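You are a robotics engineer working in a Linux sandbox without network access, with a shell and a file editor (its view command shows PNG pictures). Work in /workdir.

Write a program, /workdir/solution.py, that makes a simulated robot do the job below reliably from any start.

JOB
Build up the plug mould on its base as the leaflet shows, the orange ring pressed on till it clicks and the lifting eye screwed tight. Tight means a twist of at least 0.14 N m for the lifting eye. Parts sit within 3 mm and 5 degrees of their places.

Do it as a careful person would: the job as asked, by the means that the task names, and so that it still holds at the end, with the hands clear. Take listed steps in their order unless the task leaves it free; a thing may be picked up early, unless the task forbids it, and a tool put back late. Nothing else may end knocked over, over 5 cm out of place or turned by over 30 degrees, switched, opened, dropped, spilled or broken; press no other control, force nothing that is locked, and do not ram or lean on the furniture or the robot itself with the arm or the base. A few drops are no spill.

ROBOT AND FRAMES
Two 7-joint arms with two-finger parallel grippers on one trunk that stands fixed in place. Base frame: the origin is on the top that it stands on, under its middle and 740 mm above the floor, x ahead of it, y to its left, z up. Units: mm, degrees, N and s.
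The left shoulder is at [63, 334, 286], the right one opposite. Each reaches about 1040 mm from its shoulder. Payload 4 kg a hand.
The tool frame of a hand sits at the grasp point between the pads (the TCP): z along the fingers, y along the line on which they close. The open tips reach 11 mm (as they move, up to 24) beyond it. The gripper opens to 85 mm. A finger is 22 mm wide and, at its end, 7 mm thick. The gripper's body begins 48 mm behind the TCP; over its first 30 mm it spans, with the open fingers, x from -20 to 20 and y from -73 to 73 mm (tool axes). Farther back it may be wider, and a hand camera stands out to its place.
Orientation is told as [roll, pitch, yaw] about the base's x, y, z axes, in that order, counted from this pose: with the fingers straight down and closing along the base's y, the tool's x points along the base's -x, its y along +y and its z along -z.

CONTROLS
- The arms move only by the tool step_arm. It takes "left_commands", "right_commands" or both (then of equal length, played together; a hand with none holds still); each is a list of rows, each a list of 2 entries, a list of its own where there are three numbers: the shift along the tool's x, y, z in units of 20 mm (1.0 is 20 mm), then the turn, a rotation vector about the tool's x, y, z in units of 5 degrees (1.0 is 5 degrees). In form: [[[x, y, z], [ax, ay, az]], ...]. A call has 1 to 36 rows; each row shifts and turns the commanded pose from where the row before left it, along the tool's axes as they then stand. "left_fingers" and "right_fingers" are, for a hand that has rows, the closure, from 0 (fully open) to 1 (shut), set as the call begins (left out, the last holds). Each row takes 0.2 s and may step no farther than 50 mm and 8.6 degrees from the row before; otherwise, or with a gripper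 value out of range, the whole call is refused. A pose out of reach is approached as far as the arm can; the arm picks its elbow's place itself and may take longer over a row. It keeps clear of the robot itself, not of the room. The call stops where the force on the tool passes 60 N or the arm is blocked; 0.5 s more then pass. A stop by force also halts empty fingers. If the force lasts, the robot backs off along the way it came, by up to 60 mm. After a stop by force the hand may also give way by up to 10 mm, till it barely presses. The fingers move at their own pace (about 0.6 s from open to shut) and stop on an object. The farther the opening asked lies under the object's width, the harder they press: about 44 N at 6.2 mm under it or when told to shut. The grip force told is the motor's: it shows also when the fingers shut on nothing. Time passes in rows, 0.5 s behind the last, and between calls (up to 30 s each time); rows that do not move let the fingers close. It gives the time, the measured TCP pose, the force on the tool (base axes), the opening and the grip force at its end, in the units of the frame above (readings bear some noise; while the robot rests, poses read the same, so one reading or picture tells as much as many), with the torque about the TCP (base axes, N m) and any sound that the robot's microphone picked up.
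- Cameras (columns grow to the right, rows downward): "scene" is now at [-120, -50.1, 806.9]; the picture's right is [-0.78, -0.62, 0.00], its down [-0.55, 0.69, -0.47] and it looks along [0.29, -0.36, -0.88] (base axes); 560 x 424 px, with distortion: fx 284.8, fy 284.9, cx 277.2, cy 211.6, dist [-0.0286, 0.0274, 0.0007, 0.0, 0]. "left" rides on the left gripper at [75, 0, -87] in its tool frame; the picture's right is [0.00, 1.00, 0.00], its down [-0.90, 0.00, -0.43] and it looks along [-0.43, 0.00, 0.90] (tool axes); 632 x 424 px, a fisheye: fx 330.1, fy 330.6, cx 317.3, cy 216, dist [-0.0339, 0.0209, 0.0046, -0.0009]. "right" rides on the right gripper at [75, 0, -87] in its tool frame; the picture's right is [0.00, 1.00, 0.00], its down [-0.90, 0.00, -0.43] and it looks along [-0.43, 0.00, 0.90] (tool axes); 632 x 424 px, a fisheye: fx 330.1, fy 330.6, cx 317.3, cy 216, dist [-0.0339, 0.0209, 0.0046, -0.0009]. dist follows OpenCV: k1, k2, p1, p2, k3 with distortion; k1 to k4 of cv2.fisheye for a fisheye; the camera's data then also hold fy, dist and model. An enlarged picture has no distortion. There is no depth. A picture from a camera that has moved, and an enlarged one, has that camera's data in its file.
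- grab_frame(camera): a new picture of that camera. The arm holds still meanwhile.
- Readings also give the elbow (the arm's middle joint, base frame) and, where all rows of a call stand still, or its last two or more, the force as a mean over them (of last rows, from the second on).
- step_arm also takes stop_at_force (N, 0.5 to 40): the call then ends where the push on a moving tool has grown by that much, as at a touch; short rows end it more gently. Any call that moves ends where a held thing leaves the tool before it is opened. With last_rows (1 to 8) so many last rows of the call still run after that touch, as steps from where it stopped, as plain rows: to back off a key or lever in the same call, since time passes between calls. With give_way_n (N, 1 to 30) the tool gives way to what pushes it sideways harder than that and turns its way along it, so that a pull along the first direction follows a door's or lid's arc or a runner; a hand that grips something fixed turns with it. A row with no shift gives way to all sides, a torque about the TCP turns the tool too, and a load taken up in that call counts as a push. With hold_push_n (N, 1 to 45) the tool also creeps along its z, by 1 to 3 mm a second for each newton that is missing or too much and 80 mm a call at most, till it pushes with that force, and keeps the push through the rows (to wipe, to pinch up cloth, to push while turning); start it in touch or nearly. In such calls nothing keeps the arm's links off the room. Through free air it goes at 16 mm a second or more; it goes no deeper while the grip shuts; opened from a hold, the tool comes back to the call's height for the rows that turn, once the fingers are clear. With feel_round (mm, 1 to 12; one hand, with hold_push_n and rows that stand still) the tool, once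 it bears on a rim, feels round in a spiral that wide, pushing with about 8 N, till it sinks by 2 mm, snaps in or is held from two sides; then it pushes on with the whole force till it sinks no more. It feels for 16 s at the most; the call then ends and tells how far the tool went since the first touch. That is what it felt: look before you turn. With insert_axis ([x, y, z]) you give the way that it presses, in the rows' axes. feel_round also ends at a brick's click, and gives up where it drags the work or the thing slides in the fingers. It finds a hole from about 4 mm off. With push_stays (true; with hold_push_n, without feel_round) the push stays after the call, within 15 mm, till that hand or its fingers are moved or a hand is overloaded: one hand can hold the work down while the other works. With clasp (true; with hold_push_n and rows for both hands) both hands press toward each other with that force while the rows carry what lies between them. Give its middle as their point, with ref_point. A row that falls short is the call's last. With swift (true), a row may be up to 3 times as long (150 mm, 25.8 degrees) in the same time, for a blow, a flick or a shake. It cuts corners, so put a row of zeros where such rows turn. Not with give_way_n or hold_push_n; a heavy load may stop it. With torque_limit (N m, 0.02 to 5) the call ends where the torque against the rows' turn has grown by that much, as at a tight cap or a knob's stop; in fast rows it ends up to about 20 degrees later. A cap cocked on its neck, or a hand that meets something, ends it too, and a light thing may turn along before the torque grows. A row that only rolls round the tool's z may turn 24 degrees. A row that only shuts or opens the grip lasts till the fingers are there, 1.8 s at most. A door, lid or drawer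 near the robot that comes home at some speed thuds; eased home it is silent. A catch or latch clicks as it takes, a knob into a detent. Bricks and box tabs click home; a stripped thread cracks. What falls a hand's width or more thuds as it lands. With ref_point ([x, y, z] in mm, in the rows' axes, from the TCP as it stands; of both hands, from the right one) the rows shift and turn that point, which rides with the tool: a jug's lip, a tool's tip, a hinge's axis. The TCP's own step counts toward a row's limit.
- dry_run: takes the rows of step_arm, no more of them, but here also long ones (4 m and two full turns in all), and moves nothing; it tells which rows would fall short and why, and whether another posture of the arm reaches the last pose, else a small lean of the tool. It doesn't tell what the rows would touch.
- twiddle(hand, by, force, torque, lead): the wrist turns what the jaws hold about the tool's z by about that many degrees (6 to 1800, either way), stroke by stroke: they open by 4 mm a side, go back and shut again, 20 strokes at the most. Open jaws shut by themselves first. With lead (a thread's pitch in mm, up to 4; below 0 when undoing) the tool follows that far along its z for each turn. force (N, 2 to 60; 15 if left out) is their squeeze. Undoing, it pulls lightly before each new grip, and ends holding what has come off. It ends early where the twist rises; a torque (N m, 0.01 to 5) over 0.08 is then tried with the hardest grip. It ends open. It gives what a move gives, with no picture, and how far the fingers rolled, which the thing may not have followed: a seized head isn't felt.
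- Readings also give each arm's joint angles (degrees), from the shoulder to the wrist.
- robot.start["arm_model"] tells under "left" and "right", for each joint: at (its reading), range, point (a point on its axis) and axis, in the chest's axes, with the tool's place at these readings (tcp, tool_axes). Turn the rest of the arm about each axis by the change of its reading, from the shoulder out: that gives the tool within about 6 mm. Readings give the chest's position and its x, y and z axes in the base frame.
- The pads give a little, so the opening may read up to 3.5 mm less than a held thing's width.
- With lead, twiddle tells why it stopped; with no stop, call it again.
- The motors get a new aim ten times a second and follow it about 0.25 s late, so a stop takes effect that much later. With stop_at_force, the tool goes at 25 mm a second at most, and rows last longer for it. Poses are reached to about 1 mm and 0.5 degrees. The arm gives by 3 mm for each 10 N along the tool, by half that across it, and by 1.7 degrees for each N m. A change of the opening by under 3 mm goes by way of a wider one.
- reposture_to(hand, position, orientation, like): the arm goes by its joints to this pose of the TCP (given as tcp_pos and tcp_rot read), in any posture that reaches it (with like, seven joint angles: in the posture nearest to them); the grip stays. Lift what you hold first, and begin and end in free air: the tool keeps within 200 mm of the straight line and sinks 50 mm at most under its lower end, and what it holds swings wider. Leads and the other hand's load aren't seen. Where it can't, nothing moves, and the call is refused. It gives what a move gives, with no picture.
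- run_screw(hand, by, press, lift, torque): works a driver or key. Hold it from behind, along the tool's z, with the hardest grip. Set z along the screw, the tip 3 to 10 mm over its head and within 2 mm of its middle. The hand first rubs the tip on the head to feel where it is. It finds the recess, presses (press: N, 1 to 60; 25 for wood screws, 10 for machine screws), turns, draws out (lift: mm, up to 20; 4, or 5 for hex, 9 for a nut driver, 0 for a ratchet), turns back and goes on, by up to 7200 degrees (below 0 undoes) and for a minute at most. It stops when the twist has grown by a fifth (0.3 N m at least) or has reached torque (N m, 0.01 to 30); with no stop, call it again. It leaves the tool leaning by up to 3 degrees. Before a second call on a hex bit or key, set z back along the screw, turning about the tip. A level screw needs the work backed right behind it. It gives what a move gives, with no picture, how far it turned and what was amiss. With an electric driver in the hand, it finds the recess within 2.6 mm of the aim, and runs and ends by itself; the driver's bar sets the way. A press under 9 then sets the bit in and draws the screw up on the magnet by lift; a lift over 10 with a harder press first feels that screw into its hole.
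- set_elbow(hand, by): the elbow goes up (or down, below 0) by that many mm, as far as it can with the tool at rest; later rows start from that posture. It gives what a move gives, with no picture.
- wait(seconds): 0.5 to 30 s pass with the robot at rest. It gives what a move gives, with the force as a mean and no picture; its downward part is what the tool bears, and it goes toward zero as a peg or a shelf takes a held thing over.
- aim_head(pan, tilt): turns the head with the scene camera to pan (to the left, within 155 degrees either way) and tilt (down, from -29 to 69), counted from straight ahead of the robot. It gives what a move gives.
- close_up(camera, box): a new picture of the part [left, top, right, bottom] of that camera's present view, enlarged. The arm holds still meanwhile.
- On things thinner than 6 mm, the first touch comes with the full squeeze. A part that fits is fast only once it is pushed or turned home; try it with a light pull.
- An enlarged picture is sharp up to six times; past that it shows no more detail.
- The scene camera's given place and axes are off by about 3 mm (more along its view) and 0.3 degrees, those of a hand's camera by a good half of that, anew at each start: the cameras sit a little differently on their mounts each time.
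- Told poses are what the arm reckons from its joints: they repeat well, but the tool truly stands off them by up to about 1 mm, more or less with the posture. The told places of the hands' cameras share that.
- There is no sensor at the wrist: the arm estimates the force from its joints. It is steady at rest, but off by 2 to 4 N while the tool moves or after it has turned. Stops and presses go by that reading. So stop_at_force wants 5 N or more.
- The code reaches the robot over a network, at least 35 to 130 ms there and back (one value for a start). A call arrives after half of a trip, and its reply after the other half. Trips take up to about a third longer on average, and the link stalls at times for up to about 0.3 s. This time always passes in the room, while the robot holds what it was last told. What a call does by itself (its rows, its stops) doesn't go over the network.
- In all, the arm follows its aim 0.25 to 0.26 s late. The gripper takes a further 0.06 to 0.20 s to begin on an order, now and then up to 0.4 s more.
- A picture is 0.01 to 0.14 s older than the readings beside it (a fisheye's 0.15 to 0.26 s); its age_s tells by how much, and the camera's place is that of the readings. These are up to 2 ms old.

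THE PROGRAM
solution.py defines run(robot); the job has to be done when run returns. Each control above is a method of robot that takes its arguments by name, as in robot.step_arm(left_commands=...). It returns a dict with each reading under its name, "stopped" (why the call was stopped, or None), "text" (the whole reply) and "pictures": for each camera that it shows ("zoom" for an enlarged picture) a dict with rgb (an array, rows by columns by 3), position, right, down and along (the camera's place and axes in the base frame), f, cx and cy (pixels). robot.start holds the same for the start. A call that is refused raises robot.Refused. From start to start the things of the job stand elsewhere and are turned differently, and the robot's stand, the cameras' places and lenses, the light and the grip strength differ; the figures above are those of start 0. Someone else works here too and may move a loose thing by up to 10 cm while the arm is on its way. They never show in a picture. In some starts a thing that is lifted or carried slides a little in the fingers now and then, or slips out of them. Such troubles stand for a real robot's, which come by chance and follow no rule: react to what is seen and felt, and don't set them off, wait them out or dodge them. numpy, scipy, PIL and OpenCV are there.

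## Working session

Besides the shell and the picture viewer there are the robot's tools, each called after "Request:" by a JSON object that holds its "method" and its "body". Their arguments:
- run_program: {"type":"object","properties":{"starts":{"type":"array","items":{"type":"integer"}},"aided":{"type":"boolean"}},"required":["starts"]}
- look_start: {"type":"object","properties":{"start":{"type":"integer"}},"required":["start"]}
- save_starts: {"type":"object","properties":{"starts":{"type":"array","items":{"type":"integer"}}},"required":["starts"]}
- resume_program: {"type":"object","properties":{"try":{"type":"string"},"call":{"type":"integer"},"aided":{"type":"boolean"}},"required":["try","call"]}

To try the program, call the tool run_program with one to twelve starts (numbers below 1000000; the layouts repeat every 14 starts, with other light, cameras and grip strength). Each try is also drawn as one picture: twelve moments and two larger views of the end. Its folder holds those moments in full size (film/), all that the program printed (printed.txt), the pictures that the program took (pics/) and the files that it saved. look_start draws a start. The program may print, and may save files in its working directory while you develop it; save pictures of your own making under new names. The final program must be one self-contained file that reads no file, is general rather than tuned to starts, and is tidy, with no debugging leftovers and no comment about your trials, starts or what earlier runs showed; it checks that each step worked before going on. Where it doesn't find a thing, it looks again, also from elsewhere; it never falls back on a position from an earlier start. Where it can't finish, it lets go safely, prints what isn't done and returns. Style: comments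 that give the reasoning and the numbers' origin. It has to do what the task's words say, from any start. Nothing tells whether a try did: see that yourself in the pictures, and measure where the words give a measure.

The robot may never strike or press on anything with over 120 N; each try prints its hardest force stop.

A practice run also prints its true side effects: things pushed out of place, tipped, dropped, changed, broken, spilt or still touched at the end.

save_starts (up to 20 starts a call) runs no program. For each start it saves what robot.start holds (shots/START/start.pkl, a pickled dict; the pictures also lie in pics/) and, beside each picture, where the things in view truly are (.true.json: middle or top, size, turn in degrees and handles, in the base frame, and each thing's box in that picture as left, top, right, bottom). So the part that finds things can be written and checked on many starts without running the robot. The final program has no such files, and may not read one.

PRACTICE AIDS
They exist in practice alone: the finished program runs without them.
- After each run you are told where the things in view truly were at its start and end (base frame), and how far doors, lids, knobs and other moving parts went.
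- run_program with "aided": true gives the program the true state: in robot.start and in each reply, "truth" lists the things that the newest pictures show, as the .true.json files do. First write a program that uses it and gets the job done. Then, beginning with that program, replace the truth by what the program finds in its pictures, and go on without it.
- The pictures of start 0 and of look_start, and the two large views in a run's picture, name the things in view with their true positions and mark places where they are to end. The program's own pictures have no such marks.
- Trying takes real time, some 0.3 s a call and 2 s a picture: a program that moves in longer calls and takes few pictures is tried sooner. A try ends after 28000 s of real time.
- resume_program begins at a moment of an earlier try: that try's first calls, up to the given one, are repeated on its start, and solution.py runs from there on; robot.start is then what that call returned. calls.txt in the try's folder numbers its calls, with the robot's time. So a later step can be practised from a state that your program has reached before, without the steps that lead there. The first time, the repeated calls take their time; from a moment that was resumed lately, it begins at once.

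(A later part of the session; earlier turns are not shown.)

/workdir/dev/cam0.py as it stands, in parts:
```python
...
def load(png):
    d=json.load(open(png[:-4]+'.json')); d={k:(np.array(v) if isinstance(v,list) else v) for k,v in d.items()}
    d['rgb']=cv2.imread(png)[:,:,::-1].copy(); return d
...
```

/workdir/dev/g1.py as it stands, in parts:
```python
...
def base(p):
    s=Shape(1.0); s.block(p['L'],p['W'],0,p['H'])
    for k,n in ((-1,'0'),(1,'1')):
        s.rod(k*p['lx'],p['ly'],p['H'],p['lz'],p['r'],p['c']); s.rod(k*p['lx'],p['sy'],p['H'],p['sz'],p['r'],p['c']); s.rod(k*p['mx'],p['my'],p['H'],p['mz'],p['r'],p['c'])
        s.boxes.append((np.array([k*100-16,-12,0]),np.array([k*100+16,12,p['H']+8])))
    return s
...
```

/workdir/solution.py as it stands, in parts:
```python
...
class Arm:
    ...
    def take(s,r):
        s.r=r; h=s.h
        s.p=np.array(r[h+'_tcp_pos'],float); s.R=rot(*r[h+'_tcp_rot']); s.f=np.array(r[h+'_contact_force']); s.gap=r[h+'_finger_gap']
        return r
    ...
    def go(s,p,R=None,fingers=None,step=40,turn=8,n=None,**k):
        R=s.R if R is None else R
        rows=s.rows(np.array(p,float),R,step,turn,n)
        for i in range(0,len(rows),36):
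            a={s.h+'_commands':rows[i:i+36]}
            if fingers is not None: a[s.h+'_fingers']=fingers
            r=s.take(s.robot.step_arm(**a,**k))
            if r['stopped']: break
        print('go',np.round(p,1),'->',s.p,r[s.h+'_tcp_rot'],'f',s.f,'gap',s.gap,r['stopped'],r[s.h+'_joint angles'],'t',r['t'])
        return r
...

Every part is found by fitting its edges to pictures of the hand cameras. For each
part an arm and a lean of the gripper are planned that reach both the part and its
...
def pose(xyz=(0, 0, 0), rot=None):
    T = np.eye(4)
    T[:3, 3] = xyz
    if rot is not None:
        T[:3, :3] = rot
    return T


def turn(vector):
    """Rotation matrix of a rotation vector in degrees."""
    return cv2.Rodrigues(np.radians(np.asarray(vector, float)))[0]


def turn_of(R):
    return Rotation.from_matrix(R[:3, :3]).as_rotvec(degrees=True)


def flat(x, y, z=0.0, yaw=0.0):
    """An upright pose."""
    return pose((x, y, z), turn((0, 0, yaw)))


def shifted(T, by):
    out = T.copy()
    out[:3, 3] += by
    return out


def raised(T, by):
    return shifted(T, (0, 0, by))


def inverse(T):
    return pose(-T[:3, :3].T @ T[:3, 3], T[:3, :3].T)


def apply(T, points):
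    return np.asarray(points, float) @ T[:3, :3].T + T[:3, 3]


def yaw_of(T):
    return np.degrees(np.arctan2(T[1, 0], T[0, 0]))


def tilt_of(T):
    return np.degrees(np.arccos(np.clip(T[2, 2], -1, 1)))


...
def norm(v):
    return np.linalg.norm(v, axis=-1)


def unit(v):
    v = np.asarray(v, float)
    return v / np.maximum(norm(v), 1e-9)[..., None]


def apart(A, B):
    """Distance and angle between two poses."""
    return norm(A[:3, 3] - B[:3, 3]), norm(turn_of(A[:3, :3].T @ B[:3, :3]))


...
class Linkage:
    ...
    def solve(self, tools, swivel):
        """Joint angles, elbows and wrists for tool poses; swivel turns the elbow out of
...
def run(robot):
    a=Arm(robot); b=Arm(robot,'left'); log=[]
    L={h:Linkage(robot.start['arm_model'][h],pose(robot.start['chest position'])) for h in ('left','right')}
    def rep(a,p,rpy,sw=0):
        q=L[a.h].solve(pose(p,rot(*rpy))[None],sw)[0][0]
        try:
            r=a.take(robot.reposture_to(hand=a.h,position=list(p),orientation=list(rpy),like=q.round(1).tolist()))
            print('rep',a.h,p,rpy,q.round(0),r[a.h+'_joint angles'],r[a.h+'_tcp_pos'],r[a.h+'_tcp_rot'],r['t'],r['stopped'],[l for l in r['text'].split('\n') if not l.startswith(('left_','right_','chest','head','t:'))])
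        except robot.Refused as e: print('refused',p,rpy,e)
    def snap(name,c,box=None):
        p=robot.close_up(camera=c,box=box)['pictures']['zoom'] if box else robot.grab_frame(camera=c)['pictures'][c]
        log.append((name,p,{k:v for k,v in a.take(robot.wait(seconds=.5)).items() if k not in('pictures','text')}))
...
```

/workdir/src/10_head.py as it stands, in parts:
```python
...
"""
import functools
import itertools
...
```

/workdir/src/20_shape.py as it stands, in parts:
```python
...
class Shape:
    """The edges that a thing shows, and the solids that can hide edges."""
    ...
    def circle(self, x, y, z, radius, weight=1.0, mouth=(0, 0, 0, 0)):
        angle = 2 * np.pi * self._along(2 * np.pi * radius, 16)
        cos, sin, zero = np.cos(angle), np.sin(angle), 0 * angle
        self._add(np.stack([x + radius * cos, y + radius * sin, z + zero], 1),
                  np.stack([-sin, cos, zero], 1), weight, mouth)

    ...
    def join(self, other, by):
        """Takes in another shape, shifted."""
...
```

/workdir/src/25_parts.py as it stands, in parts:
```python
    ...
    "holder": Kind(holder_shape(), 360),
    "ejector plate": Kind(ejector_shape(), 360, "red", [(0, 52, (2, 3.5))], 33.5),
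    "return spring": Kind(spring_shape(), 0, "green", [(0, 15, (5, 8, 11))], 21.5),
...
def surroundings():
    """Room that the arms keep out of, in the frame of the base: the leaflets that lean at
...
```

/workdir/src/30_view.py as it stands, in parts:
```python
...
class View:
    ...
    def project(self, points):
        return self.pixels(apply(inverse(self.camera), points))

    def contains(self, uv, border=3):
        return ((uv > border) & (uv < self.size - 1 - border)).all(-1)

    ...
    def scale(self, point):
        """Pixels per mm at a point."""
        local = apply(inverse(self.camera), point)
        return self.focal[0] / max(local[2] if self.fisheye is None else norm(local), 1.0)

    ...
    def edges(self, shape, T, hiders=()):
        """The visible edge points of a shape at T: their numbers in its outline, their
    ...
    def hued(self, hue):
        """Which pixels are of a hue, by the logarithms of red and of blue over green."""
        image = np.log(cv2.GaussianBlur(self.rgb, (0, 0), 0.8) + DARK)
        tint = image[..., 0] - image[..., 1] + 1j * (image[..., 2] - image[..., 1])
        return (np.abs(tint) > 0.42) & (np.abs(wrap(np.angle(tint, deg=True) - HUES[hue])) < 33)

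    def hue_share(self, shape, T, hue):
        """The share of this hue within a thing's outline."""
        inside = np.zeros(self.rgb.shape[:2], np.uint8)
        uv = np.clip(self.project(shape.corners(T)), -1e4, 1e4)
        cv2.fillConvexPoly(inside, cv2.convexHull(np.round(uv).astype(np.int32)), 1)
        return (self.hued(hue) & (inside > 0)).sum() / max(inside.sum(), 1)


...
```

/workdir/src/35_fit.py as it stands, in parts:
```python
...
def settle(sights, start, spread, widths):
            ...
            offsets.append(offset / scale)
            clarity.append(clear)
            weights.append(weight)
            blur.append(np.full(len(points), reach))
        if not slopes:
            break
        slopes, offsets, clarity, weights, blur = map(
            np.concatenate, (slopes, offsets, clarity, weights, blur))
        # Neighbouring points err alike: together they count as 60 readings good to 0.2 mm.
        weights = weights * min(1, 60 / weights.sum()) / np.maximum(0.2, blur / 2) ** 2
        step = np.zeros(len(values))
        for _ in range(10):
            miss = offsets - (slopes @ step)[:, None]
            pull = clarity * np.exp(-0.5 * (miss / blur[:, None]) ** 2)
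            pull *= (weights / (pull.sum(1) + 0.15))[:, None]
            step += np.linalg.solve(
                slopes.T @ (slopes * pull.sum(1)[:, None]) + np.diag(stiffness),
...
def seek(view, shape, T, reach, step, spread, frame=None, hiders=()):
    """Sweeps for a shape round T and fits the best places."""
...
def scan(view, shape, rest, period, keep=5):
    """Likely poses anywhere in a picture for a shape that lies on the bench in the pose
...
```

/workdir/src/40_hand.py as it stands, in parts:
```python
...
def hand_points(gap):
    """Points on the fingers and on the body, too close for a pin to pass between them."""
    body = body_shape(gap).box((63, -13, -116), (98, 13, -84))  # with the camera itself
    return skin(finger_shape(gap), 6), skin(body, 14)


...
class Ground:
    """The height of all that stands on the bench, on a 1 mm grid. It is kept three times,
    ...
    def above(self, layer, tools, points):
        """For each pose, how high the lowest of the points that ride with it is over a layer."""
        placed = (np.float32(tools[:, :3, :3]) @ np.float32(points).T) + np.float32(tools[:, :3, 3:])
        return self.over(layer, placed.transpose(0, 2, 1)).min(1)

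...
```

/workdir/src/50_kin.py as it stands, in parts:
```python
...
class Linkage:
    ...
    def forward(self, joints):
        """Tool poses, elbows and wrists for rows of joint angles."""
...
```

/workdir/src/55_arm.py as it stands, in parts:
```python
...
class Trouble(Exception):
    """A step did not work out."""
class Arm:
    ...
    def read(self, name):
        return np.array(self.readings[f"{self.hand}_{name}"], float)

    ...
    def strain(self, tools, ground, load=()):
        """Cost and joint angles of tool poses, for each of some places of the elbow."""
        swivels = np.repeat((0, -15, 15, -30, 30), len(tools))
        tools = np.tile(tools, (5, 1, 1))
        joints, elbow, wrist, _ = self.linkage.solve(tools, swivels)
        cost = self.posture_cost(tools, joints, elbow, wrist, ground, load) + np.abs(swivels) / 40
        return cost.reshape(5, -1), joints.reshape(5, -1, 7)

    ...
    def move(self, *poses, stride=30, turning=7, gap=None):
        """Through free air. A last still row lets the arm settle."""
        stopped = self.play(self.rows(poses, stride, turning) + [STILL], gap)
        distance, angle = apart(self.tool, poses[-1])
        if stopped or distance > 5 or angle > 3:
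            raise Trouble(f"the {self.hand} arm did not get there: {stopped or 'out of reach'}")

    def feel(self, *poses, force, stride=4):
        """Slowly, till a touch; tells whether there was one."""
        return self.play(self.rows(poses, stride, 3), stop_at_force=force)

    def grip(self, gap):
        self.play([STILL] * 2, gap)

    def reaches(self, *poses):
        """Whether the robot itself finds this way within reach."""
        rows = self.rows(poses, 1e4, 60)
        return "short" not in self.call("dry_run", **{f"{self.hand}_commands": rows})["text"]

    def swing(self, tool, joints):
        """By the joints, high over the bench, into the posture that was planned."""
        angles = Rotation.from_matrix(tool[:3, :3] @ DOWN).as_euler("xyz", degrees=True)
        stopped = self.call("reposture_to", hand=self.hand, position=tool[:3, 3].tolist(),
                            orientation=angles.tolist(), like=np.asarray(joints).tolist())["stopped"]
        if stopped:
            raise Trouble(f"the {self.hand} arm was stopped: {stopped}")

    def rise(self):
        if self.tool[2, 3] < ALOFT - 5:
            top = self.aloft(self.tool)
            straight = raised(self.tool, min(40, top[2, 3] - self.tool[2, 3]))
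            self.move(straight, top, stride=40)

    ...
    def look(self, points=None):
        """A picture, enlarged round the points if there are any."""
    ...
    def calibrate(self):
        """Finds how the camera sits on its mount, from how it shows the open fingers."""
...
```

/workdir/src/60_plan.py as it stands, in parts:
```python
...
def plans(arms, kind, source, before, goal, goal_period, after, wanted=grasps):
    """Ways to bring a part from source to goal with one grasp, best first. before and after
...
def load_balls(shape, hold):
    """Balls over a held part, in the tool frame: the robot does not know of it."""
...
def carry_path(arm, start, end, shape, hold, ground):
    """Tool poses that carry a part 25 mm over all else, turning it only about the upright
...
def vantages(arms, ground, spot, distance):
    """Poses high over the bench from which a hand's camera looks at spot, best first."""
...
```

```bash
cd /workdir; cat > src/70_find.py <<'E'
# ---------------------------------------------------------------- finding things

class Thing:
    """A loose thing and its pose, which is None while nobody knows where it is."""

    def __init__(self, name):
        self.name, self.kind, self.T = name, KINDS[name], None
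        self.shape = self.kind.shape


def flipped(T):
    return T @ flat(0, 0, 0, 180)


def colour_fit(view, kind, shape, T):
    """1 if the picture has the thing's colour there, down to 0 if it has another."""
    if kind.hue:
        return min(view.hue_share(shape, T, kind.hue) / 0.25, 1)
    return np.clip(2 - max(view.hue_share(shape, T, hue) for hue in HUES) / 0.2, 0, 1)


def patches(view, kind):
    """Upright poses under the patches of a small thing's hue."""
    count, _, stats, middles = cv2.connectedComponentsWithStats(view.hued(kind.hue).astype(np.uint8))
    rays, eye = view.rays(middles), view.camera[:3, 3]
    spots = eye + rays * ((eye[2] - kind.height / 2) / np.maximum(-rays[:, 2], 0.3))[:, None]
    width = np.ptp(kind.shape.corners(np.eye(4))[:, 0])
    return [flat(*spots[n, :2]) for n in range(1, count)
            if 0.3 < np.sqrt(stats[n, cv2.CC_STAT_AREA]) / view.scale(spots[n]) / width < 1.5]


def sightings(view, kind, shape, hiders):
    """Where a picture may show a thing that stands on the bench, the likeliest first."""
    seeds = scan(view, shape, np.eye(4), kind.period, 5)
    if kind.hue and not kind.period:
        seeds += patches(view, kind)
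    found = []
    for T in seeds:
        if view.contains(view.project(shape.corners(T))).mean() < 0.9:
            continue
        T, score = fit(view, shape, T, (10, 10, 1.5, 0.2, 0.2, 10 if kind.period else 0.01),
                       hiders=hiders, widths=(2.5, 1.5, 1, 0.7))
        found.append((score * colour_fit(view, kind, shape, T), T))
    return sorted(found, key=lambda f: -f[0])


def measure(view, kind, shape, T, hiders=(), reach=4.0):
    """The exact pose of a resting thing near T, and how well the picture bears it out."""
    turning = 4 if kind.period else 0
    T, score = seek(view, shape, T, (reach, reach, 0, 0, 0, turning), (1.3, 1.3, 1, 1, 1, 2),
                    (reach, reach, 1.2, 0.25, 0.25, turning + 0.01), hiders=hiders)
    return T, score * colour_fit(view, kind, shape, T)


def levelled(T, like):
    """T at the height and the tilt of another pose: things rest on the bench."""
    change = T[:3, :3] @ like[:3, :3].T
    yaw = np.degrees(np.arctan2(change[1, 0], change[0, 0]))
    return pose((*T[:2, 3], like[2, 3]), turn((0, 0, yaw)) @ like[:3, :3])


class Bench:
    """What is known of the bench, and the ways to look at it."""

    def __init__(self, robot):
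        readings = dict(robot.start)
        self.arms = [Arm(robot, hand, readings) for hand in ("left", "right")]
        self.arms[0].other, self.arms[1].other = self.arms[::-1]
        self.calibrated = set()
        self.mould = Thing("base")  # the base with all that has been built on it
        self.mould.shape = Shape().join(self.mould.shape, np.zeros(3))
        self.holder = Thing("holder")
        self.parts = [Thing(name) for name, _ in LEAFLET]  # those that are still loose
        self.racked = {}  # part: its place in the holder
        for name, place in RACK:
            part = next(p for p in self.parts if p.name == name and p not in self.racked)
            self.racked[part] = place

    def solids(self, *without):
        return [(thing.shape, thing.T) for thing in (self.mould, self.holder, *self.parts)
                if thing.T is not None and thing not in without]

    def ground(self, *without):
        room = [] if self.mould.T is None else [(surroundings(), self.mould.T)]
        return Ground(room + self.solids(*without))

    # ---- getting about

    def choose_rest(self, arm, bearings):
        """The arm is to wait high up, turned out by the first of the bearings that is free."""
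        ground, outward = self.ground(), np.sign(arm.linkage.shoulder[1])
        for bearing in bearings:
            tool = flat(*arm.linkage.shoulder[:2], 0, outward * bearing) @ flat(430, 0, 330, 180)
            joints, elbow, wrist, _ = arm.linkage.solve(tool[None] @ pose(rot=DOWN), 0)
            if ground.over(ground.limbs, np.array([tool[:3, 3], wrist[0], elbow[0]])).min() > 150:
                arm.rest = joints[0]
                return

    def park(self, arm):
        if np.abs(arm.joints - arm.rest).max() > 15:
            arm.rise()
            arm.swing(arm.linkage.forward(arm.rest)[0][0], arm.rest)

    def travel(self, arm, tool, joints):
        """Brings the empty hand to a pose aloft, with the other arm out of the way."""
        self.park(arm.other)
        arm.rise()
        log_swing(self, arm, joints)  # DEBUG
        arm.swing(tool, joints)
        arm.grip(OPEN)
        if arm.hand not in self.calibrated and arm.calibrate():
            self.calibrated.add(arm.hand)

    def visit(self, spot, distance, arms=None):
        """Aims a hand's camera at a spot and tells which arm that is, if one can."""
        for arm, tool, joints in vantages(arms or self.arms, self.ground(), np.array(spot), distance)[:4]:
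            try:
                self.travel(arm, tool, joints)
                return arm
            except Trouble as trouble:
                print(f"Looking from elsewhere: {trouble}")
        return None

    # ---- looking for things

    def outline_of(self, thing):
        """The holder is known best by the parts that stand in it."""
        if thing is not self.holder:
            return thing.shape
        shape = Shape().join(thing.shape, np.zeros(3))
        for part, place in self.racked.items():
            shape.join(part.shape, np.array(place, float))
        return shape

    def settle_on(self, thing, T):
        thing.T = T
        if thing is self.holder:
            for part, place in self.racked.items():
                part.T = T @ pose(place)

    def spot(self, arm, view, thing):
        """Looks for a thing in a wide picture and checks what it finds in an enlarged one."""
        shape, kind = self.outline_of(thing), thing.kind
        others = self.solids(thing, *(self.racked if thing is self.holder else ()))
        taken = Ground(others)
        seen = [(score, T) for score, T in sightings(view, kind, shape, others)
                if score > 0.3 and taken.over(taken.fingers, T[:3, 3]) > -5]
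        for first, T in seen[:3]:
            close = arm.look(shape.corners(T) + (0, 0, 0) + unit(shape.corners(T) - T[:3, 3]) * 15)
            fits = [measure(close, kind, shape, guess, others)
                    for guess in ([T, flipped(T)] if kind.period == 360 else [T])]
            if thing is self.holder:  # its outline is nearly the same both ways round
                fits = [(T, score * (1 + sum(close.hue_share(part.shape, T @ pose(place), part.kind.hue)
                                             for part, place in self.racked.items() if part.kind.hue)))
                        for T, score in fits]
            T, score = max(fits, key=lambda f: f[1])
            note("spot", thing.name, T, first, [f[1] for f in fits])  # DEBUG
            show("spot " + thing.name, close, [(shape, T)])  # DEBUG
            if score > 0.5:
                self.settle_on(thing, levelled(T, np.eye(4)))
                return True
        return False

    def missing(self):
        things = [self.mould, self.holder, *(p for p in self.parts if p not in self.racked)]
        return sorted((t for t in things if t.T is None),
                      key=lambda t: -np.ptp(t.shape.corners(np.eye(4))[:, 0]))

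    def search(self, spots, distance, wanted=None, arms=None):
        """Looks at spot after spot till the wanted things, or all, have been found."""
        for spot in spots:
            lacking = [thing for thing in self.missing() if wanted is None or thing in wanted]
            if not lacking:
                break
            arm = self.visit(spot, distance, arms)
            if arm:
                view = arm.look()
                show("search", view, [])  # DEBUG
                for thing in lacking:
                    self.spot(arm, view, thing)

    def survey(self):
        """Finds the base near where the head is looking, and all else round the base."""
        head = self.arms[0].readings["pictures"]["scene"]
        eye, along = np.array(head["position"]), np.array(head["along"])
        gaze = eye - along * eye[2] / along[2]
        near, far = sorted(self.arms, key=lambda arm: norm(arm.linkage.shoulder - gaze))
        self.choose_rest(far, [0])
        middle = (gaze + near.tool[:3, 3]) * (0.5, 0.5, 0)
        self.search(middle + [(0, 0, 0), (150, 0, 0), (80, 180, 0), (80, -180, 0), (280, 0, 0)],
                    420, [self.mould], [near])
        if self.mould.T is None:
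            raise Trouble("the base was not found")
        self.choose_rest(near, [60, 45, 30, 15, 0])
        self.search(self.overview(), 380)

    def overview(self):
        """Spots from which the bench between the yellow tapes can be seen."""
        return apply(self.mould.T, [(200, -20, 0), (-190, 20, 0), (0, -60, 0), (-190, 140, 0),
                                    (270, 80, 0), (250, -130, 0), (-220, -120, 0)])

E
cat > src/80_job.py <<'E'
# ---------------------------------------------------------------- the job

class Job(Bench):
    """Takes the parts one by one and puts them on the mould."""

    def hover(self, tool, width, top):
        """The tool raised so that the fingertips are 22 mm over a height."""
        lowest = apply(tool, hand_points(round(width))[0])[:, 2].min()
        return raised(tool, max(top + 22 - lowest, 0))

    def look_at(self, arm, shape, T, margin=10):
        corners = shape.corners(T)
        return arm.look(corners + margin * unit(corners - corners.mean(0)))

    def pick(self, part, plan):
        """Takes a part and tells its pose in the tool frame."""
        arm, ground = plan.arm, self.ground(part)
        take = part.T @ plan.take_spin @ plan.grasp
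        hover = self.hover(take, plan.width, part.shape.corners(part.T)[:, 2].max())
        aloft = arm.aloft(hover)
        cost, joints = arm.strain(np.array([aloft, hover, take]), ground)
        self.travel(arm, aloft, joints[cost.sum(1).argmin(), 0])
        if not arm.reaches(hover, take):
            raise Trouble(f"the {part.name} is out of reach that way")
        arm.move(hover)

        view = self.look_at(arm, part.shape, part.T, 14)
        T, score = measure(view, part.kind, part.shape, part.T, self.solids(part), 5)
        note("seen", part.name, T, "moved", T[:3, 3] - part.T[:3, 3], score)  # DEBUG
        show("seen " + part.name, view, [(part.shape, T)])  # DEBUG
        if score < 0.35:
            raise Trouble(f"the {part.name} is not where it was")
        part.T = levelled(T, part.T)
        take = raised(part.T, np.clip(T[2, 3] - part.T[2, 3], -1.5, 1.5)) @ plan.take_spin @ plan.grasp
        arm.move(raised(take, hover[2, 3] - take[2, 3] - 12), gap=plan.width + APPROACH)
        if arm.feel(take, force=14):
            raise Trouble(f"the fingers touched something beside the {part.name}")
        arm.grip(0)
        note("grip", arm.gap, arm.read("contact_force"), apart(arm.tool, take))  # DEBUG
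        if not plan.width - 4.5 < arm.gap < plan.width + 1.5:
            raise Trouble(f"the fingers did not close on the {part.name}")
        # The pads centre the part between them; along them it stays as it lay.
        slip = (inverse(arm.tool) @ take)[:3, 3] * (1, 0, 1)
        hold = pose(slip) @ inverse(plan.grasp)
        self.racked.pop(part, None)
        arm.move(raised(arm.tool, 25), stride=8)
        note("lifted", arm.gap, arm.read("contact_force"))  # DEBUG
        return hold

    def held(self, arm, part, hold, width):
        """Measures how the part sits in the fingers now."""
        if arm.gap < width - 5:
            raise Trouble(f"the {part.name} has slipped out of the fingers")
        tool = arm.tool
        view = self.look_at(arm, part.shape, tool @ hold, 6)
        T, score = seek(view, part.shape, tool @ hold, (3, 0, 3, 0, 3, 0), (1, 1, 1, 1, 3, 1),
                        (1.5, 0.25, 1.0, 0.25, 1.5, 0.25), tool @ pose((0, 0, tip(width) - 6)))
        change = inverse(tool) @ T @ inverse(hold)
        note("held", part.name, apply(change, (0, 0, 18)) - (0, 0, 18), turn_of(change), score, arm.gap)  # DEBUG
        show("held " + part.name, view, [(part.shape, T)])  # DEBUG
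        return inverse(tool) @ T

    def outlook(self, arm, part, hold, put, ground):
        """A pose near the part's place from which the camera sees the mould past the part."""
        points = np.vstack([part.shape.corners(hold), *hand_points(round(arm.gap))])
        best = (-np.inf, None)
        for along, across in itertools.product((0, -35, 35), (0, -35, 35, -70, 70)):
            tool = shifted(raised(put, part.kind.entry + 12),
                           along * unit(put[:3, 0] * (1, 1, 0)) + across * put[:3, 1])
            tool = raised(tool, max(0, 12 - ground.above(ground.body, tool[None], points)[0]))
            _, seen, _, _, weights = arm.view(arm.lens, tool, [(part.shape, hold)]).edges(
                self.mould.shape, self.mould.T)
            upper = seen[:, 2] > self.level - 3
            merit = (3 * np.log(min(weights[upper].sum(), 260) + 1) - np.hypot(along, across) / 70
                     - arm.strain(tool[None], ground, load_balls(part.shape, hold))[0].min())
            if merit > best[0]:
                best = merit, tool
        return best[1]

    def sight_mould(self, arm, seat, load=()):
        """The pose of the mould as this arm's camera and readings have it, near a seat."""
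        shape, T = self.mould.shape, self.mould.T
        _, points, _, _, _ = arm.view(arm.lens, None, load).edges(shape, T)
        view = arm.look(apply(T, points[norm(points - seat) < 100]))
        view.hiders += [(held, arm.tool @ hold) for held, hold in load]
        found, score = seek(view, shape, T, (4, 4, 2, 0, 0, 0), (1.3, 1.3, 2, 1, 1, 1),
                            (2, 2, 1.5, 0.25, 0.25, 0.5), T @ pose(seat))
        note("mould", apply(found, seat) - apply(T, seat), turn_of(inverse(T) @ found), score)  # DEBUG
        show("mould", view, [(shape, found)])  # DEBUG
        return found, view

    def carry(self, arm, part, hold, end, ground):
        path = carry_path(arm, arm.tool, end, part.shape, hold, ground)
        if path is not None and arm.reaches(*path[::2], end):
            arm.move(*path, end)
            return
        note("carry by joints", path is None)  # DEBUG
        arm.rise()
        aloft = arm.aloft(end)
        cost, joints = arm.strain(np.array([aloft, end]), ground)
        arm.swing(aloft, joints[cost.sum(1).argmin(), 0])
        arm.move(end)

    def put(self, part, plan, hold, seat):
        arm, ground, entry = plan.arm, self.ground(part), part.kind.entry
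        place = pose(seat) @ plan.put_spin
        self.carry(arm, part, hold, self.outlook(arm, part, hold, self.mould.T @ place @ inverse(hold), ground), ground)
        mould, _ = self.sight_mould(arm, seat, [(part.shape, hold)])
        over = raised(mould @ place @ inverse(hold), entry + 8)
        arm.move(raised(over, max(arm.tool[2, 3] - over[2, 3], 4)), over, stride=20)
        hold = self.held(arm, part, hold, plan.width)
        put = mould @ place @ inverse(hold)
        arm.move(raised(put, entry + 3))
        note("over", (inverse(put) @ arm.tool)[:3, 3] * 0 + arm.tool[:3, 3] - put[:3, 3], turn_of(arm.tool @ inverse(put)), arm.read("contact_force"))  # DEBUG
        touched = arm.feel(raised(put, -1.0), force=18, stride=2)
        left = arm.tool[2, 3] - put[2, 3]
        note("down", touched, arm.tool[:3, 3] - put[:3, 3], turn_of(arm.tool @ inverse(put)), arm.read("contact_force"), arm.read("torque"))  # DEBUG
        if left > 2:
            self.held(arm, part, hold, plan.width)  # DEBUG
            raise Trouble(f"the {part.name} does not go home")
        arm.grip(plan.width + RELEASE)
        arm.move(self.hover(arm.tool, plan.width, (mould @ place)[2, 3] + part.kind.height), stride=12)
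        arm.grip(OPEN)
        mould, view = self.sight_mould(arm, seat, [(part.shape, inverse(arm.tool) @ mould @ place)])
        view.hiders.pop()
        T, score = seek(view, part.shape, mould @ place, (0, 0, 6, 0, 0, 0), (1,) * 6,
                        (0.3, 0.3, 3, 1.5, 1.5, 0.5), hiders=[(self.mould.shape, mould)])
        note("placed", part.name, T[:3, 3] - (mould @ place)[:3, 3], tilt_of(inverse(mould) @ T), score)  # DEBUG
        show("placed " + part.name, view, [(part.shape, T)])  # DEBUG

    def fit_on(self, name, seat):
        seat = np.array(seat, float)
        self.level = max([16] + [low + KINDS[n].height for n, (_, _, low) in LEAFLET[:self.done] if "plate" in n and n != "ejector plate"])
        options = []
        for part in (p for p in self.parts if p.name == name and p.T is not None):
            found = plans(self.arms, part.kind, part.T, self.ground(), self.mould.T @ pose(seat),
                          part.kind.period, self.ground(part))
            options += [(plan.cost, part, plan) for plan in found[:3]]
        if not options:
            raise Trouble(f"no way was found to fetch the {name}")
        _, part, plan = min(options, key=lambda option: option[0])
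        log_plan(self, part, plan, seat)  # DEBUG
        hold = self.pick(part, plan)
        self.put(part, plan, hold, seat)
        self.parts.remove(part)
        self.mould.shape.join(part.shape, seat)


def run(robot):
    job = Job(robot)
    job.done = 0
    job = resumed(robot) or job  # DEBUG
    try:
        if job.mould.T is None:
            job.survey()
        for name, seat in LEAFLET[job.done:13]:
            checkpoint(job)  # DEBUG
            job.fit_on(name, seat)
            job.done += 1
        checkpoint(job)  # DEBUG
    except Trouble as trouble:
        print(f"Not done: {trouble}")
E
cat > src/90_debug.py <<'E'


# ---------------------------------------------------------------- development only
import pickle, time, os
RESUME = None
COUNT = {"calls": 0, "pics": 0, "t0": time.time()}


def text_of(v):
    if isinstance(v, np.ndarray) and v.shape == (4, 4):
        return "<%.1f %.1f %.1f yaw %.1f tilt %.1f>" % (*v[:3, 3], yaw_of(v), tilt_of(v))
    if isinstance(v, (np.ndarray, list, tuple)):
        return "[" + " ".join(text_of(x) for x in v) + "]"
    if isinstance(v, (float, np.floating)):
        return "%.2f" % v
    return str(v)


def note(*values):
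    line = "#%d " % COUNT["calls"] + " ".join(text_of(v) for v in values)
    with open("log.txt", "a") as f:
        f.write(line + "\n")


def log_call(arm, control, arguments, reply):
    COUNT["calls"] += 1
    extra = [l for l in reply.get("text", "").split("\n")
             if not l.startswith(("left_", "right_", "chest", "head", "t:")) and l.strip()]
    if control in ("close_up", "grab_frame") or "every row is in reach" in reply.get("text", ""):
        extra = []
    if extra or reply.get("stopped"):
        note("  !", control, arm.hand, reply.get("stopped"), extra)
    with open("moves.txt", "a") as f:
        f.write("#%d %.0fs t=%s %s %s %s\n" % (COUNT["calls"], time.time() - COUNT["t0"], arm.readings["t"], control, arm.hand, text_of(
            [arm.read(k) for k in ("tcp_pos", "tcp_rot", "contact_force", "joint angles")] + [arm.gap])))


def log_swing(bench, arm, joints):
    ground = bench.ground()
    tools, elbow, wrist = arm.linkage.forward(np.linspace(arm.joints, joints, 15))
    room = min(min(r.min() for r in ground.room(tools, OPEN)), ground.over(ground.limbs, wrist).min() - 50)
    if room < 60:
        note("swing room", float(room))


def log_plan(job, part, plan, seat):
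    take, put = part.T @ plan.take_spin @ plan.grasp, job.mould.T @ pose(seat) @ plan.put_spin @ plan.grasp
    note("PLAN", part.name, seat, plan.arm.hand, "cost", float(plan.cost), "width", plan.width,
         "tilt %.0f" % np.degrees(np.arcsin(plan.grasp[2, 0])), "z %.1f" % plan.grasp[2, 3],
         "yaw %.0f>%.0f" % (yaw_of(take @ pose(rot=DOWN)), yaw_of(put @ pose(rot=DOWN))))


def show(name, view, items):
    COUNT["pics"] += 1
    image = view.rgb.astype(np.uint8).copy()
    for shape, T in items:
        for u, v in view.edges(shape, T)[2]:
            cv2.circle(image, (int(u * 16), int(v * 16)), 12, (255, 0, 255), -1, cv2.LINE_AA, 4)
    cv2.putText(image, "%d %s" % (COUNT["calls"], name), (5, 22), 0, 0.8, (255, 255, 0), 2)
    cv2.imwrite("v%04d_%s.jpg" % (COUNT["calls"], name.replace(" ", "_")), image[:, :, ::-1])
    with open("views.pkl", "ab") as f:
        state = dict(view.__dict__, rgb=cv2.imencode(".png", view.rgb.astype(np.uint8))[1], _slopes={}, hiders=[(s.__dict__, T) for s, T in view.hiders])
        pickle.dump((COUNT["calls"], name, state, [T for _, T in items]), f)


def checkpoint(job):
    def plain(thing):
        return thing.name, thing.T, job.racked.get(thing)
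    state = dict(calls=COUNT["calls"], done=job.done, mould=job.mould.T, holder=job.holder.T, calibrated=job.calibrated,
                 parts=[plain(p) for p in job.parts], arms=[(a.mount, a.rest, a.lens) for a in job.arms],
                 readings={k: v for k, v in job.arms[0].readings.items() if k != "pictures"})
    pickle.dump(state, open("state%02d.pkl" % job.done, "wb"))
    note("CHECKPOINT", job.done, "t", job.arms[0].readings["t"], "real %.0f" % (time.time() - COUNT["t0"]))


def restore(robot, state):
    class Start:
        start = dict(state["readings"], pictures={"left": state["arms"][0][2], "right": state["arms"][1][2]})
    job = Job(Start)
    for arm, (mount, rest, _) in zip(job.arms, state["arms"]):
        arm.robot, arm.mount, arm.rest = robot, mount, rest
    job.done, job.mould.T, job.holder.T, job.calibrated = state["done"], state["mould"], state["holder"], state["calibrated"]
    job.parts, job.racked = [], {}
    for name, T, place in state["parts"]:
        job.parts.append(Thing(name))
        job.parts[-1].T = T
        if place is not None:
            job.racked[job.parts[-1]] = place
    for name, seat in LEAFLET[:job.done]:
        job.mould.shape.join(KINDS[name].shape, np.array(seat, float))
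    COUNT["calls"] = state["calls"]
    return job


def resumed(robot):
    if RESUME:
        import base64, zlib
        return restore(robot, pickle.loads(zlib.decompress(base64.b64decode(RESUME))))
E
cat > build.py <<'E'
"""build.py [final | STATE.pkl] [extra.py]: writes solution.py"""
import sys,glob,pickle,base64,zlib,numpy as np
args=sys.argv[1:]; final='final' in args
parts=[open(f).read().strip('\n') for f in sorted(glob.glob('/workdir/src/[0-9]*.py')) if not(final and '90_' in f)]
parts+=[open(a).read() for a in args if a.endswith('.py')]
s='\n\n\n'.join(parts)+'\n'
if final: s=''.join(l for l in s.splitlines(True) if '# DEBUG' not in l)
for a in args:
    if a.endswith('.pkl'):
        st=pickle.load(open(a,'rb'))
        for m,r,lens in st['arms']: lens['rgb']=np.zeros_like(lens['rgb'])
        s=s.replace('RESUME = None','RESUME = %r'%base64.b64encode(zlib.compress(pickle.dumps(st))).decode()); print('resume at call',st['calls'])
open('/workdir/solution.py','w').write(s); compile(s,'solution.py','exec'); print(len(s.splitlines()),'lines')
E
python3 build.py
cat > dev/t_plan.py <<'E'
"""offline: plans for all 14 layouts from the truth"""
import sys,json,glob,time
exec(open('/workdir/solution.py').read())
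BASE={0:(222,-401,90),1:(222,-401,90),2:(222,-401,90),3:(272,-351,90),4:(222,-401,90),5:(272,-351,90),6:(512,-339,135.7),7:(222,-401,90),8:(222,-301,90),9:(512,-339,135.7),10:(272,-251,90),11:(222,-401,90),12:(222,-401,90),13:(222,-301,90)}
def world(s):
    class R: start=pickle.load(open(f'/workdir/shots/{s}/start.pkl','rb'))
    job=Job(R); job.done=0; tr={}
    for f in glob.glob(f'/workdir/shots/{s}/pics/*.true.json'):
        for t in json.load(open(f))['things']: tr[(t['name'],*t['centre'][:2])]=t
    job.mould.T=flat(BASE[s][0],BASE[s][1],0,BASE[s][2]); tr=list(tr.values())
    b=next(t for t in tr if t['name']=='sprue bush'); job.settle_on(job.holder,flat(*b['centre'][:2],0,b['yaw'])@flat(-60,30))
    for p in job.parts:
        if p.T is None:
            t=next((t for t in tr if t['name']==p.name),None)
            if t: tr.remove(t); p.T=flat(*t['centre'][:2],0,t['yaw'])
    job.choose_rest(job.arms[0],[0]); job.choose_rest(job.arms[1],[60,45,30,15,0])
    return job
if __name__=='__main__':
  for s in map(int,sys.argv[1:]):
    job=world(s); out=[]; t0=time.time()
    for name,seat in LEAFLET:
        seat=np.array(seat,float); opts=[]
        for part in (p for p in job.parts if p.name==name and p.T is not None):
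            f=plans(job.arms,part.kind,part.T,job.ground(),job.mould.T@pose(seat),0 if 'eye' in name else part.kind.period,job.ground(part))
            opts+=[(p.cost,part,p) for p in f[:1]]
        if opts:
            c,part,p=min(opts,key=lambda o:o[0]); out.append('%s:%s%+.0f/%.1f'%(name.split()[-1 if 'plate' not in name else 0][:4],p.arm.hand[0],np.degrees(np.arcsin(p.grasp[2,0])),c))
        else: part=next(p for p in job.parts if p.name==name); out.append(name.upper()+('?' if part.T is None else '!'))
        job.parts.remove(part); job.racked.pop(part,None); job.mould.shape.join(part.shape,seat)
    print(s,' '.join(out),'%.0fs'%(time.time()-t0),flush=True)
E
(python3 dev/t_plan.py 0 1 2 3 4 5 6 > /tmp/p1 2>&1 &) ; OMP_NUM_THREADS=1 python3 dev/t_plan.py 7 8 9 10 11 12 13; sleep 5; cat /tmp/p1
```

```text
1628 lines
Traceback (most recent call last):
  File "/workdir/dev/t_plan.py", line 3, in <module>
    exec(open('/workdir/solution.py').read())
    ~~~~^^^^^^^^^^^^^^^^^^^^^^^^^^^^^^^^^^^^^
  File "<string>", line 1080, in <module>
NameError: name 'collections' is not defined. Did you forget to import 'collections'?Traceback (most recent call last):
  File "/workdir/dev/t_plan.py", line 3, in <module>
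    exec(open('/workdir/solution.py').read())
    ~~~~^^^^^^^^^^^^^^^^^^^^^^^^^^^^^^^^^^^^^
  File "<string>", line 1080, in <module>
NameError: name 'collections' is not defined. Did you forget to import 'collections'?
```

```bash
cd /workdir; sed -i 's/^import functools/import collections\nimport functools/' src/10_head.py; python3 build.py; export OMP_NUM_THREADS=1 OPENBLAS_NUM_THREADS=1; (python3 dev/t_plan.py 0 1 2 3 4 5 6 > /tmp/p1 2>&1 &) ; python3 dev/t_plan.py 7 8 9 10 11 12 13; sleep 5; cat /tmp/p1; wc -l src/*
```

```text
1629 lines
7 ejec:r+30/2.5 spri:l+30/2.8 RETURN SPRING! bloc:r-16/0.6 bloc:l+0/0.5 core:r+23/2.3 inse:l+16/0.3 inse:l-16/0.6 pill:l+23/0.7 pill:l-16/1.4 cavi:r-23/1.3 bush:l+16/0.4 ring:l+16/0.3 eye:l-8/1.0 8s
8 ejec:l+37/1.8 spri:l-8/1.2 spri:l-16/1.5 bloc:l+8/0.4 bloc:l+0/0.0 CORE PLATE! inse:l+0/0.1 inse:l+0/0.0 pill:l+16/0.4 pill:l-8/0.3 cavi:r+44/4.9 bush:l+0/0.0 ring:l-8/0.1 eye:l+8/0.1 8s
9 ejec:r+0/0.5 spri:r+8/0.2 spri:l+16/0.6 bloc:r+0/0.0 bloc:r+0/0.0 core:r+0/0.0 inse:r+8/0.1 inse:r+8/0.1 pill:r+8/0.1 pill:r-8/0.1 cavi:r+0/0.0 bush:r-8/0.3 ring:r+0/0.0 eye:l+16/0.2 9s
10 ejec:r-16/1.8 spri:l+8/0.2 spri:l+8/0.2 bloc:l+0/0.0 bloc:l+0/0.0 core:r-16/1.1 inse:l+0/0.0 inse:l+0/0.0 pill:l+0/0.0 pill:l+0/0.0 cavi:r+37/3.9 bush:l+8/0.1 ring:l+0/0.0 eye:l+37/2.5 8s
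11 ejec:r+30/2.2 spri:l+30/2.3 spri:r-30/3.6 bloc:r-16/0.6 bloc:l+0/0.5 core:r-23/1.5 inse:l+16/0.3 inse:l+16/0.3 pill:l+23/0.7 pill:l-16/0.6 cavi:r-30/1.8 bush:l+16/0.4 ring:l+16/0.4 eye:l+16/0.4 8s
12 EJECTOR PLATE! spri:l+30/1.9 spri:l+0/2.3 bloc:r-16/0.6 bloc:l+0/0.5 core:r-23/1.5 inse:l+16/0.3 inse:l+16/0.3 pill:r-16/0.5 pill:l-8/0.1 cavi:r-23/1.3 bush:l+16/0.4 ring:l+16/0.3 eye:l+16/0.3 8s
13 ejec:r-30/3.6 spri:l-8/1.2 spri:l-8/1.3 bloc:l+8/0.4 bloc:l+0/0.0 core:l+37/1.7 inse:l+0/0.1 inse:l+0/0.1 pill:l+16/0.4 pill:l-8/0.1 CAVITY PLATE! bush:l+0/0.0 ring:l-8/0.4 eye:l+8/0.5 7s
0 ejec:r-23/2.1 spri:l+30/1.9 spri:r-30/3.3 bloc:r-16/0.6 bloc:l+0/0.5 core:r-23/1.5 inse:l+16/0.3 inse:l+16/0.3 pill:l+23/0.7 pill:l-8/0.1 cavi:r-23/1.3 bush:l+16/0.4 ring:l+16/0.3 eye:l+16/0.3 8s
1 ejec:r-23/2.1 spri:l+30/1.9 spri:r-30/3.1 bloc:r-16/0.6 bloc:l+0/0.5 CORE PLATE! inse:l+16/0.3 inse:l+16/0.3 pill:r-16/0.6 pill:l-8/0.1 cavi:r-23/1.3 bush:l+16/0.4 ring:l+16/0.3 eye:l+16/0.3 9s
2 ejec:r+30/2.2 spri:l+30/1.9 spri:l+0/2.3 bloc:r-16/0.6 bloc:l+8/0.5 core:r+23/2.2 inse:l+16/0.3 inse:l+16/0.3 pill:r-16/0.7 pill:l-8/0.3 CAVITY PLATE! bush:l+16/0.4 ring:l+16/0.3 eye:l-8/0.3 8s
3 ejec:r+30/2.4 spri:l+30/1.8 spri:l+8/0.2 bloc:l+16/0.2 bloc:l+0/0.0 core:r-16/1.3 inse:l+8/0.2 inse:l+8/0.1 pill:l+16/0.2 pill:l+0/0.0 cavi:r-16/1.0 bush:l+8/0.1 ring:l+8/0.1 eye:l+0/0.0 9s
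4 ejec:r+30/2.4 spri:l+30/1.9 spri:r-30/3.0 bloc:r-16/0.6 bloc:l+0/0.5 core:r+23/1.8 inse:l+16/0.3 inse:l+16/0.3 pill:r-16/0.5 pill:l-8/0.1 cavi:r-23/1.3 bush:l+16/0.4 ring:l+16/0.3 eye:l+16/0.3 8s
5 ejec:l+37/1.7 spri:l+30/1.8 spri:l-8/0.7 bloc:l+16/0.2 bloc:l+0/0.0 core:r+16/2.2 inse:l+8/0.2 inse:l+8/0.1 pill:l+16/0.2 pill:l+0/0.0 cavi:r-23/2.2 bush:l+8/0.1 ring:l+8/0.1 eye:l+0/0.6 6s
6 ejec:r+0/0.5 spri:r-8/0.3 spri:l+16/0.6 bloc:r+0/0.0 bloc:r+0/0.0 core:r+0/0.0 inse:r+8/0.1 inse:r-8/0.2 pill:r+8/0.1 pill:r-8/0.2 cavi:r+0/0.0 bush:r-8/0.3 ring:r+8/0.1 eye:l+16/0.2 8s
   90 src/10_head.py
  162 src/20_shape.py
  132 src/25_parts.py
  132 src/30_view.py
  153 src/35_fit.py
  100 src/40_hand.py
   79 src/50_kin.py
  191 src/55_arm.py
  123 src/60_plan.py
  201 src/70_find.py
  162 src/80_job.py
   98 src/90_debug.py
 1623 total
```

Request:
{"method": "run_program", "body": {"starts": [3]}}

```text
start 3: the program ran to its end; ended at 58 s after 29 calls; force stops 0; side effects: none; picture: runs/010_start3/film.png
truly, at the start (base frame, mm): ejector plate middle [421.0, -574.0, 32.0], turned 101.0 degrees; core plate middle [320.0, -594.0, 9.0], turned 97.0 degrees; cavity plate middle [136.0, -568.0, 11.0], turned 124.0 degrees; return spring middle [179.0, -219.0, 29.0], turned 115.0 degrees; spacer block middle [369.0, -255.0, 17.0], turned 100.0 degrees; core insert middle [300.0, -172.0, 11.0], turned 90.0 degrees; guide pillar middle [233.0, -194.0, 21.0], turned 115.0 degrees; return spring middle [154.0, -165.0, 29.0], turned 115.0 degrees; spacer block middle [373.0, -196.0, 17.0], turned 76.0 degrees; core insert middle [323.0, -106.0, 11.0], turned 86.0 degrees; guide pillar middle [208.0, -140.0, 21.0], turned 115.0 degrees; sprue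 bush middle [183.0, -85.0, 21.0], turned 115.0 degrees; locating ring middle [429.0, -115.0, 6.0], turned -66.0 degrees; lifting eye middle [129.0, -110.0, 33.0], turned 115.0 degrees; filter bowl middle [252.0, -790.0, 88.0], turned 90.0 degrees; baffle nut middle [252.0, -790.0, 87.0], turned 90.0 degrees
truly, at the end (base frame, mm): ejector plate middle [430.0, -653.0, 32.0], turned 97.0 degrees; core plate middle [320.0, -594.0, 9.0], turned 97.0 degrees; cavity plate middle [136.0, -568.0, 11.0], turned 124.0 degrees; return spring middle [179.0, -219.0, 29.0], turned 115.0 degrees; spacer block middle [369.0, -255.0, 17.0], turned 100.0 degrees; core insert middle [300.0, -172.0, 11.0], turned 90.0 degrees; guide pillar middle [233.0, -194.0, 21.0], turned 115.0 degrees; return spring middle [154.0, -165.0, 29.0], turned 115.0 degrees; spacer block middle [373.0, -196.0, 17.0], turned 76.0 degrees; core insert middle [323.0, -106.0, 11.0], turned 86.0 degrees; guide pillar middle [208.0, -140.0, 21.0], turned 115.0 degrees; sprue bush middle [183.0, -85.0, 21.0], turned 115.0 degrees; locating ring middle [429.0, -115.0, 6.0], turned -66.0 degrees; lifting eye middle [129.0, -110.0, 33.0], turned 115.0 degrees; filter bowl middle [252.0, -790.0, 88.0], turned 90.0 degrees; baffle nut middle [252.0, -790.0, 87.0], turned 90.0 degrees
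truly, parts that move: brown kit box inner wall turns from 90 (shut) to 0 (open) degrees: 0 at the start, 0 to 0 on the way, 0 at the end; brown kit box wall top turns from 90 (shut) to 0 (open) degrees: -0 at the start, -0 to -0 on the way, -0 at the end
Not done: the ejector plate is not where it was
```

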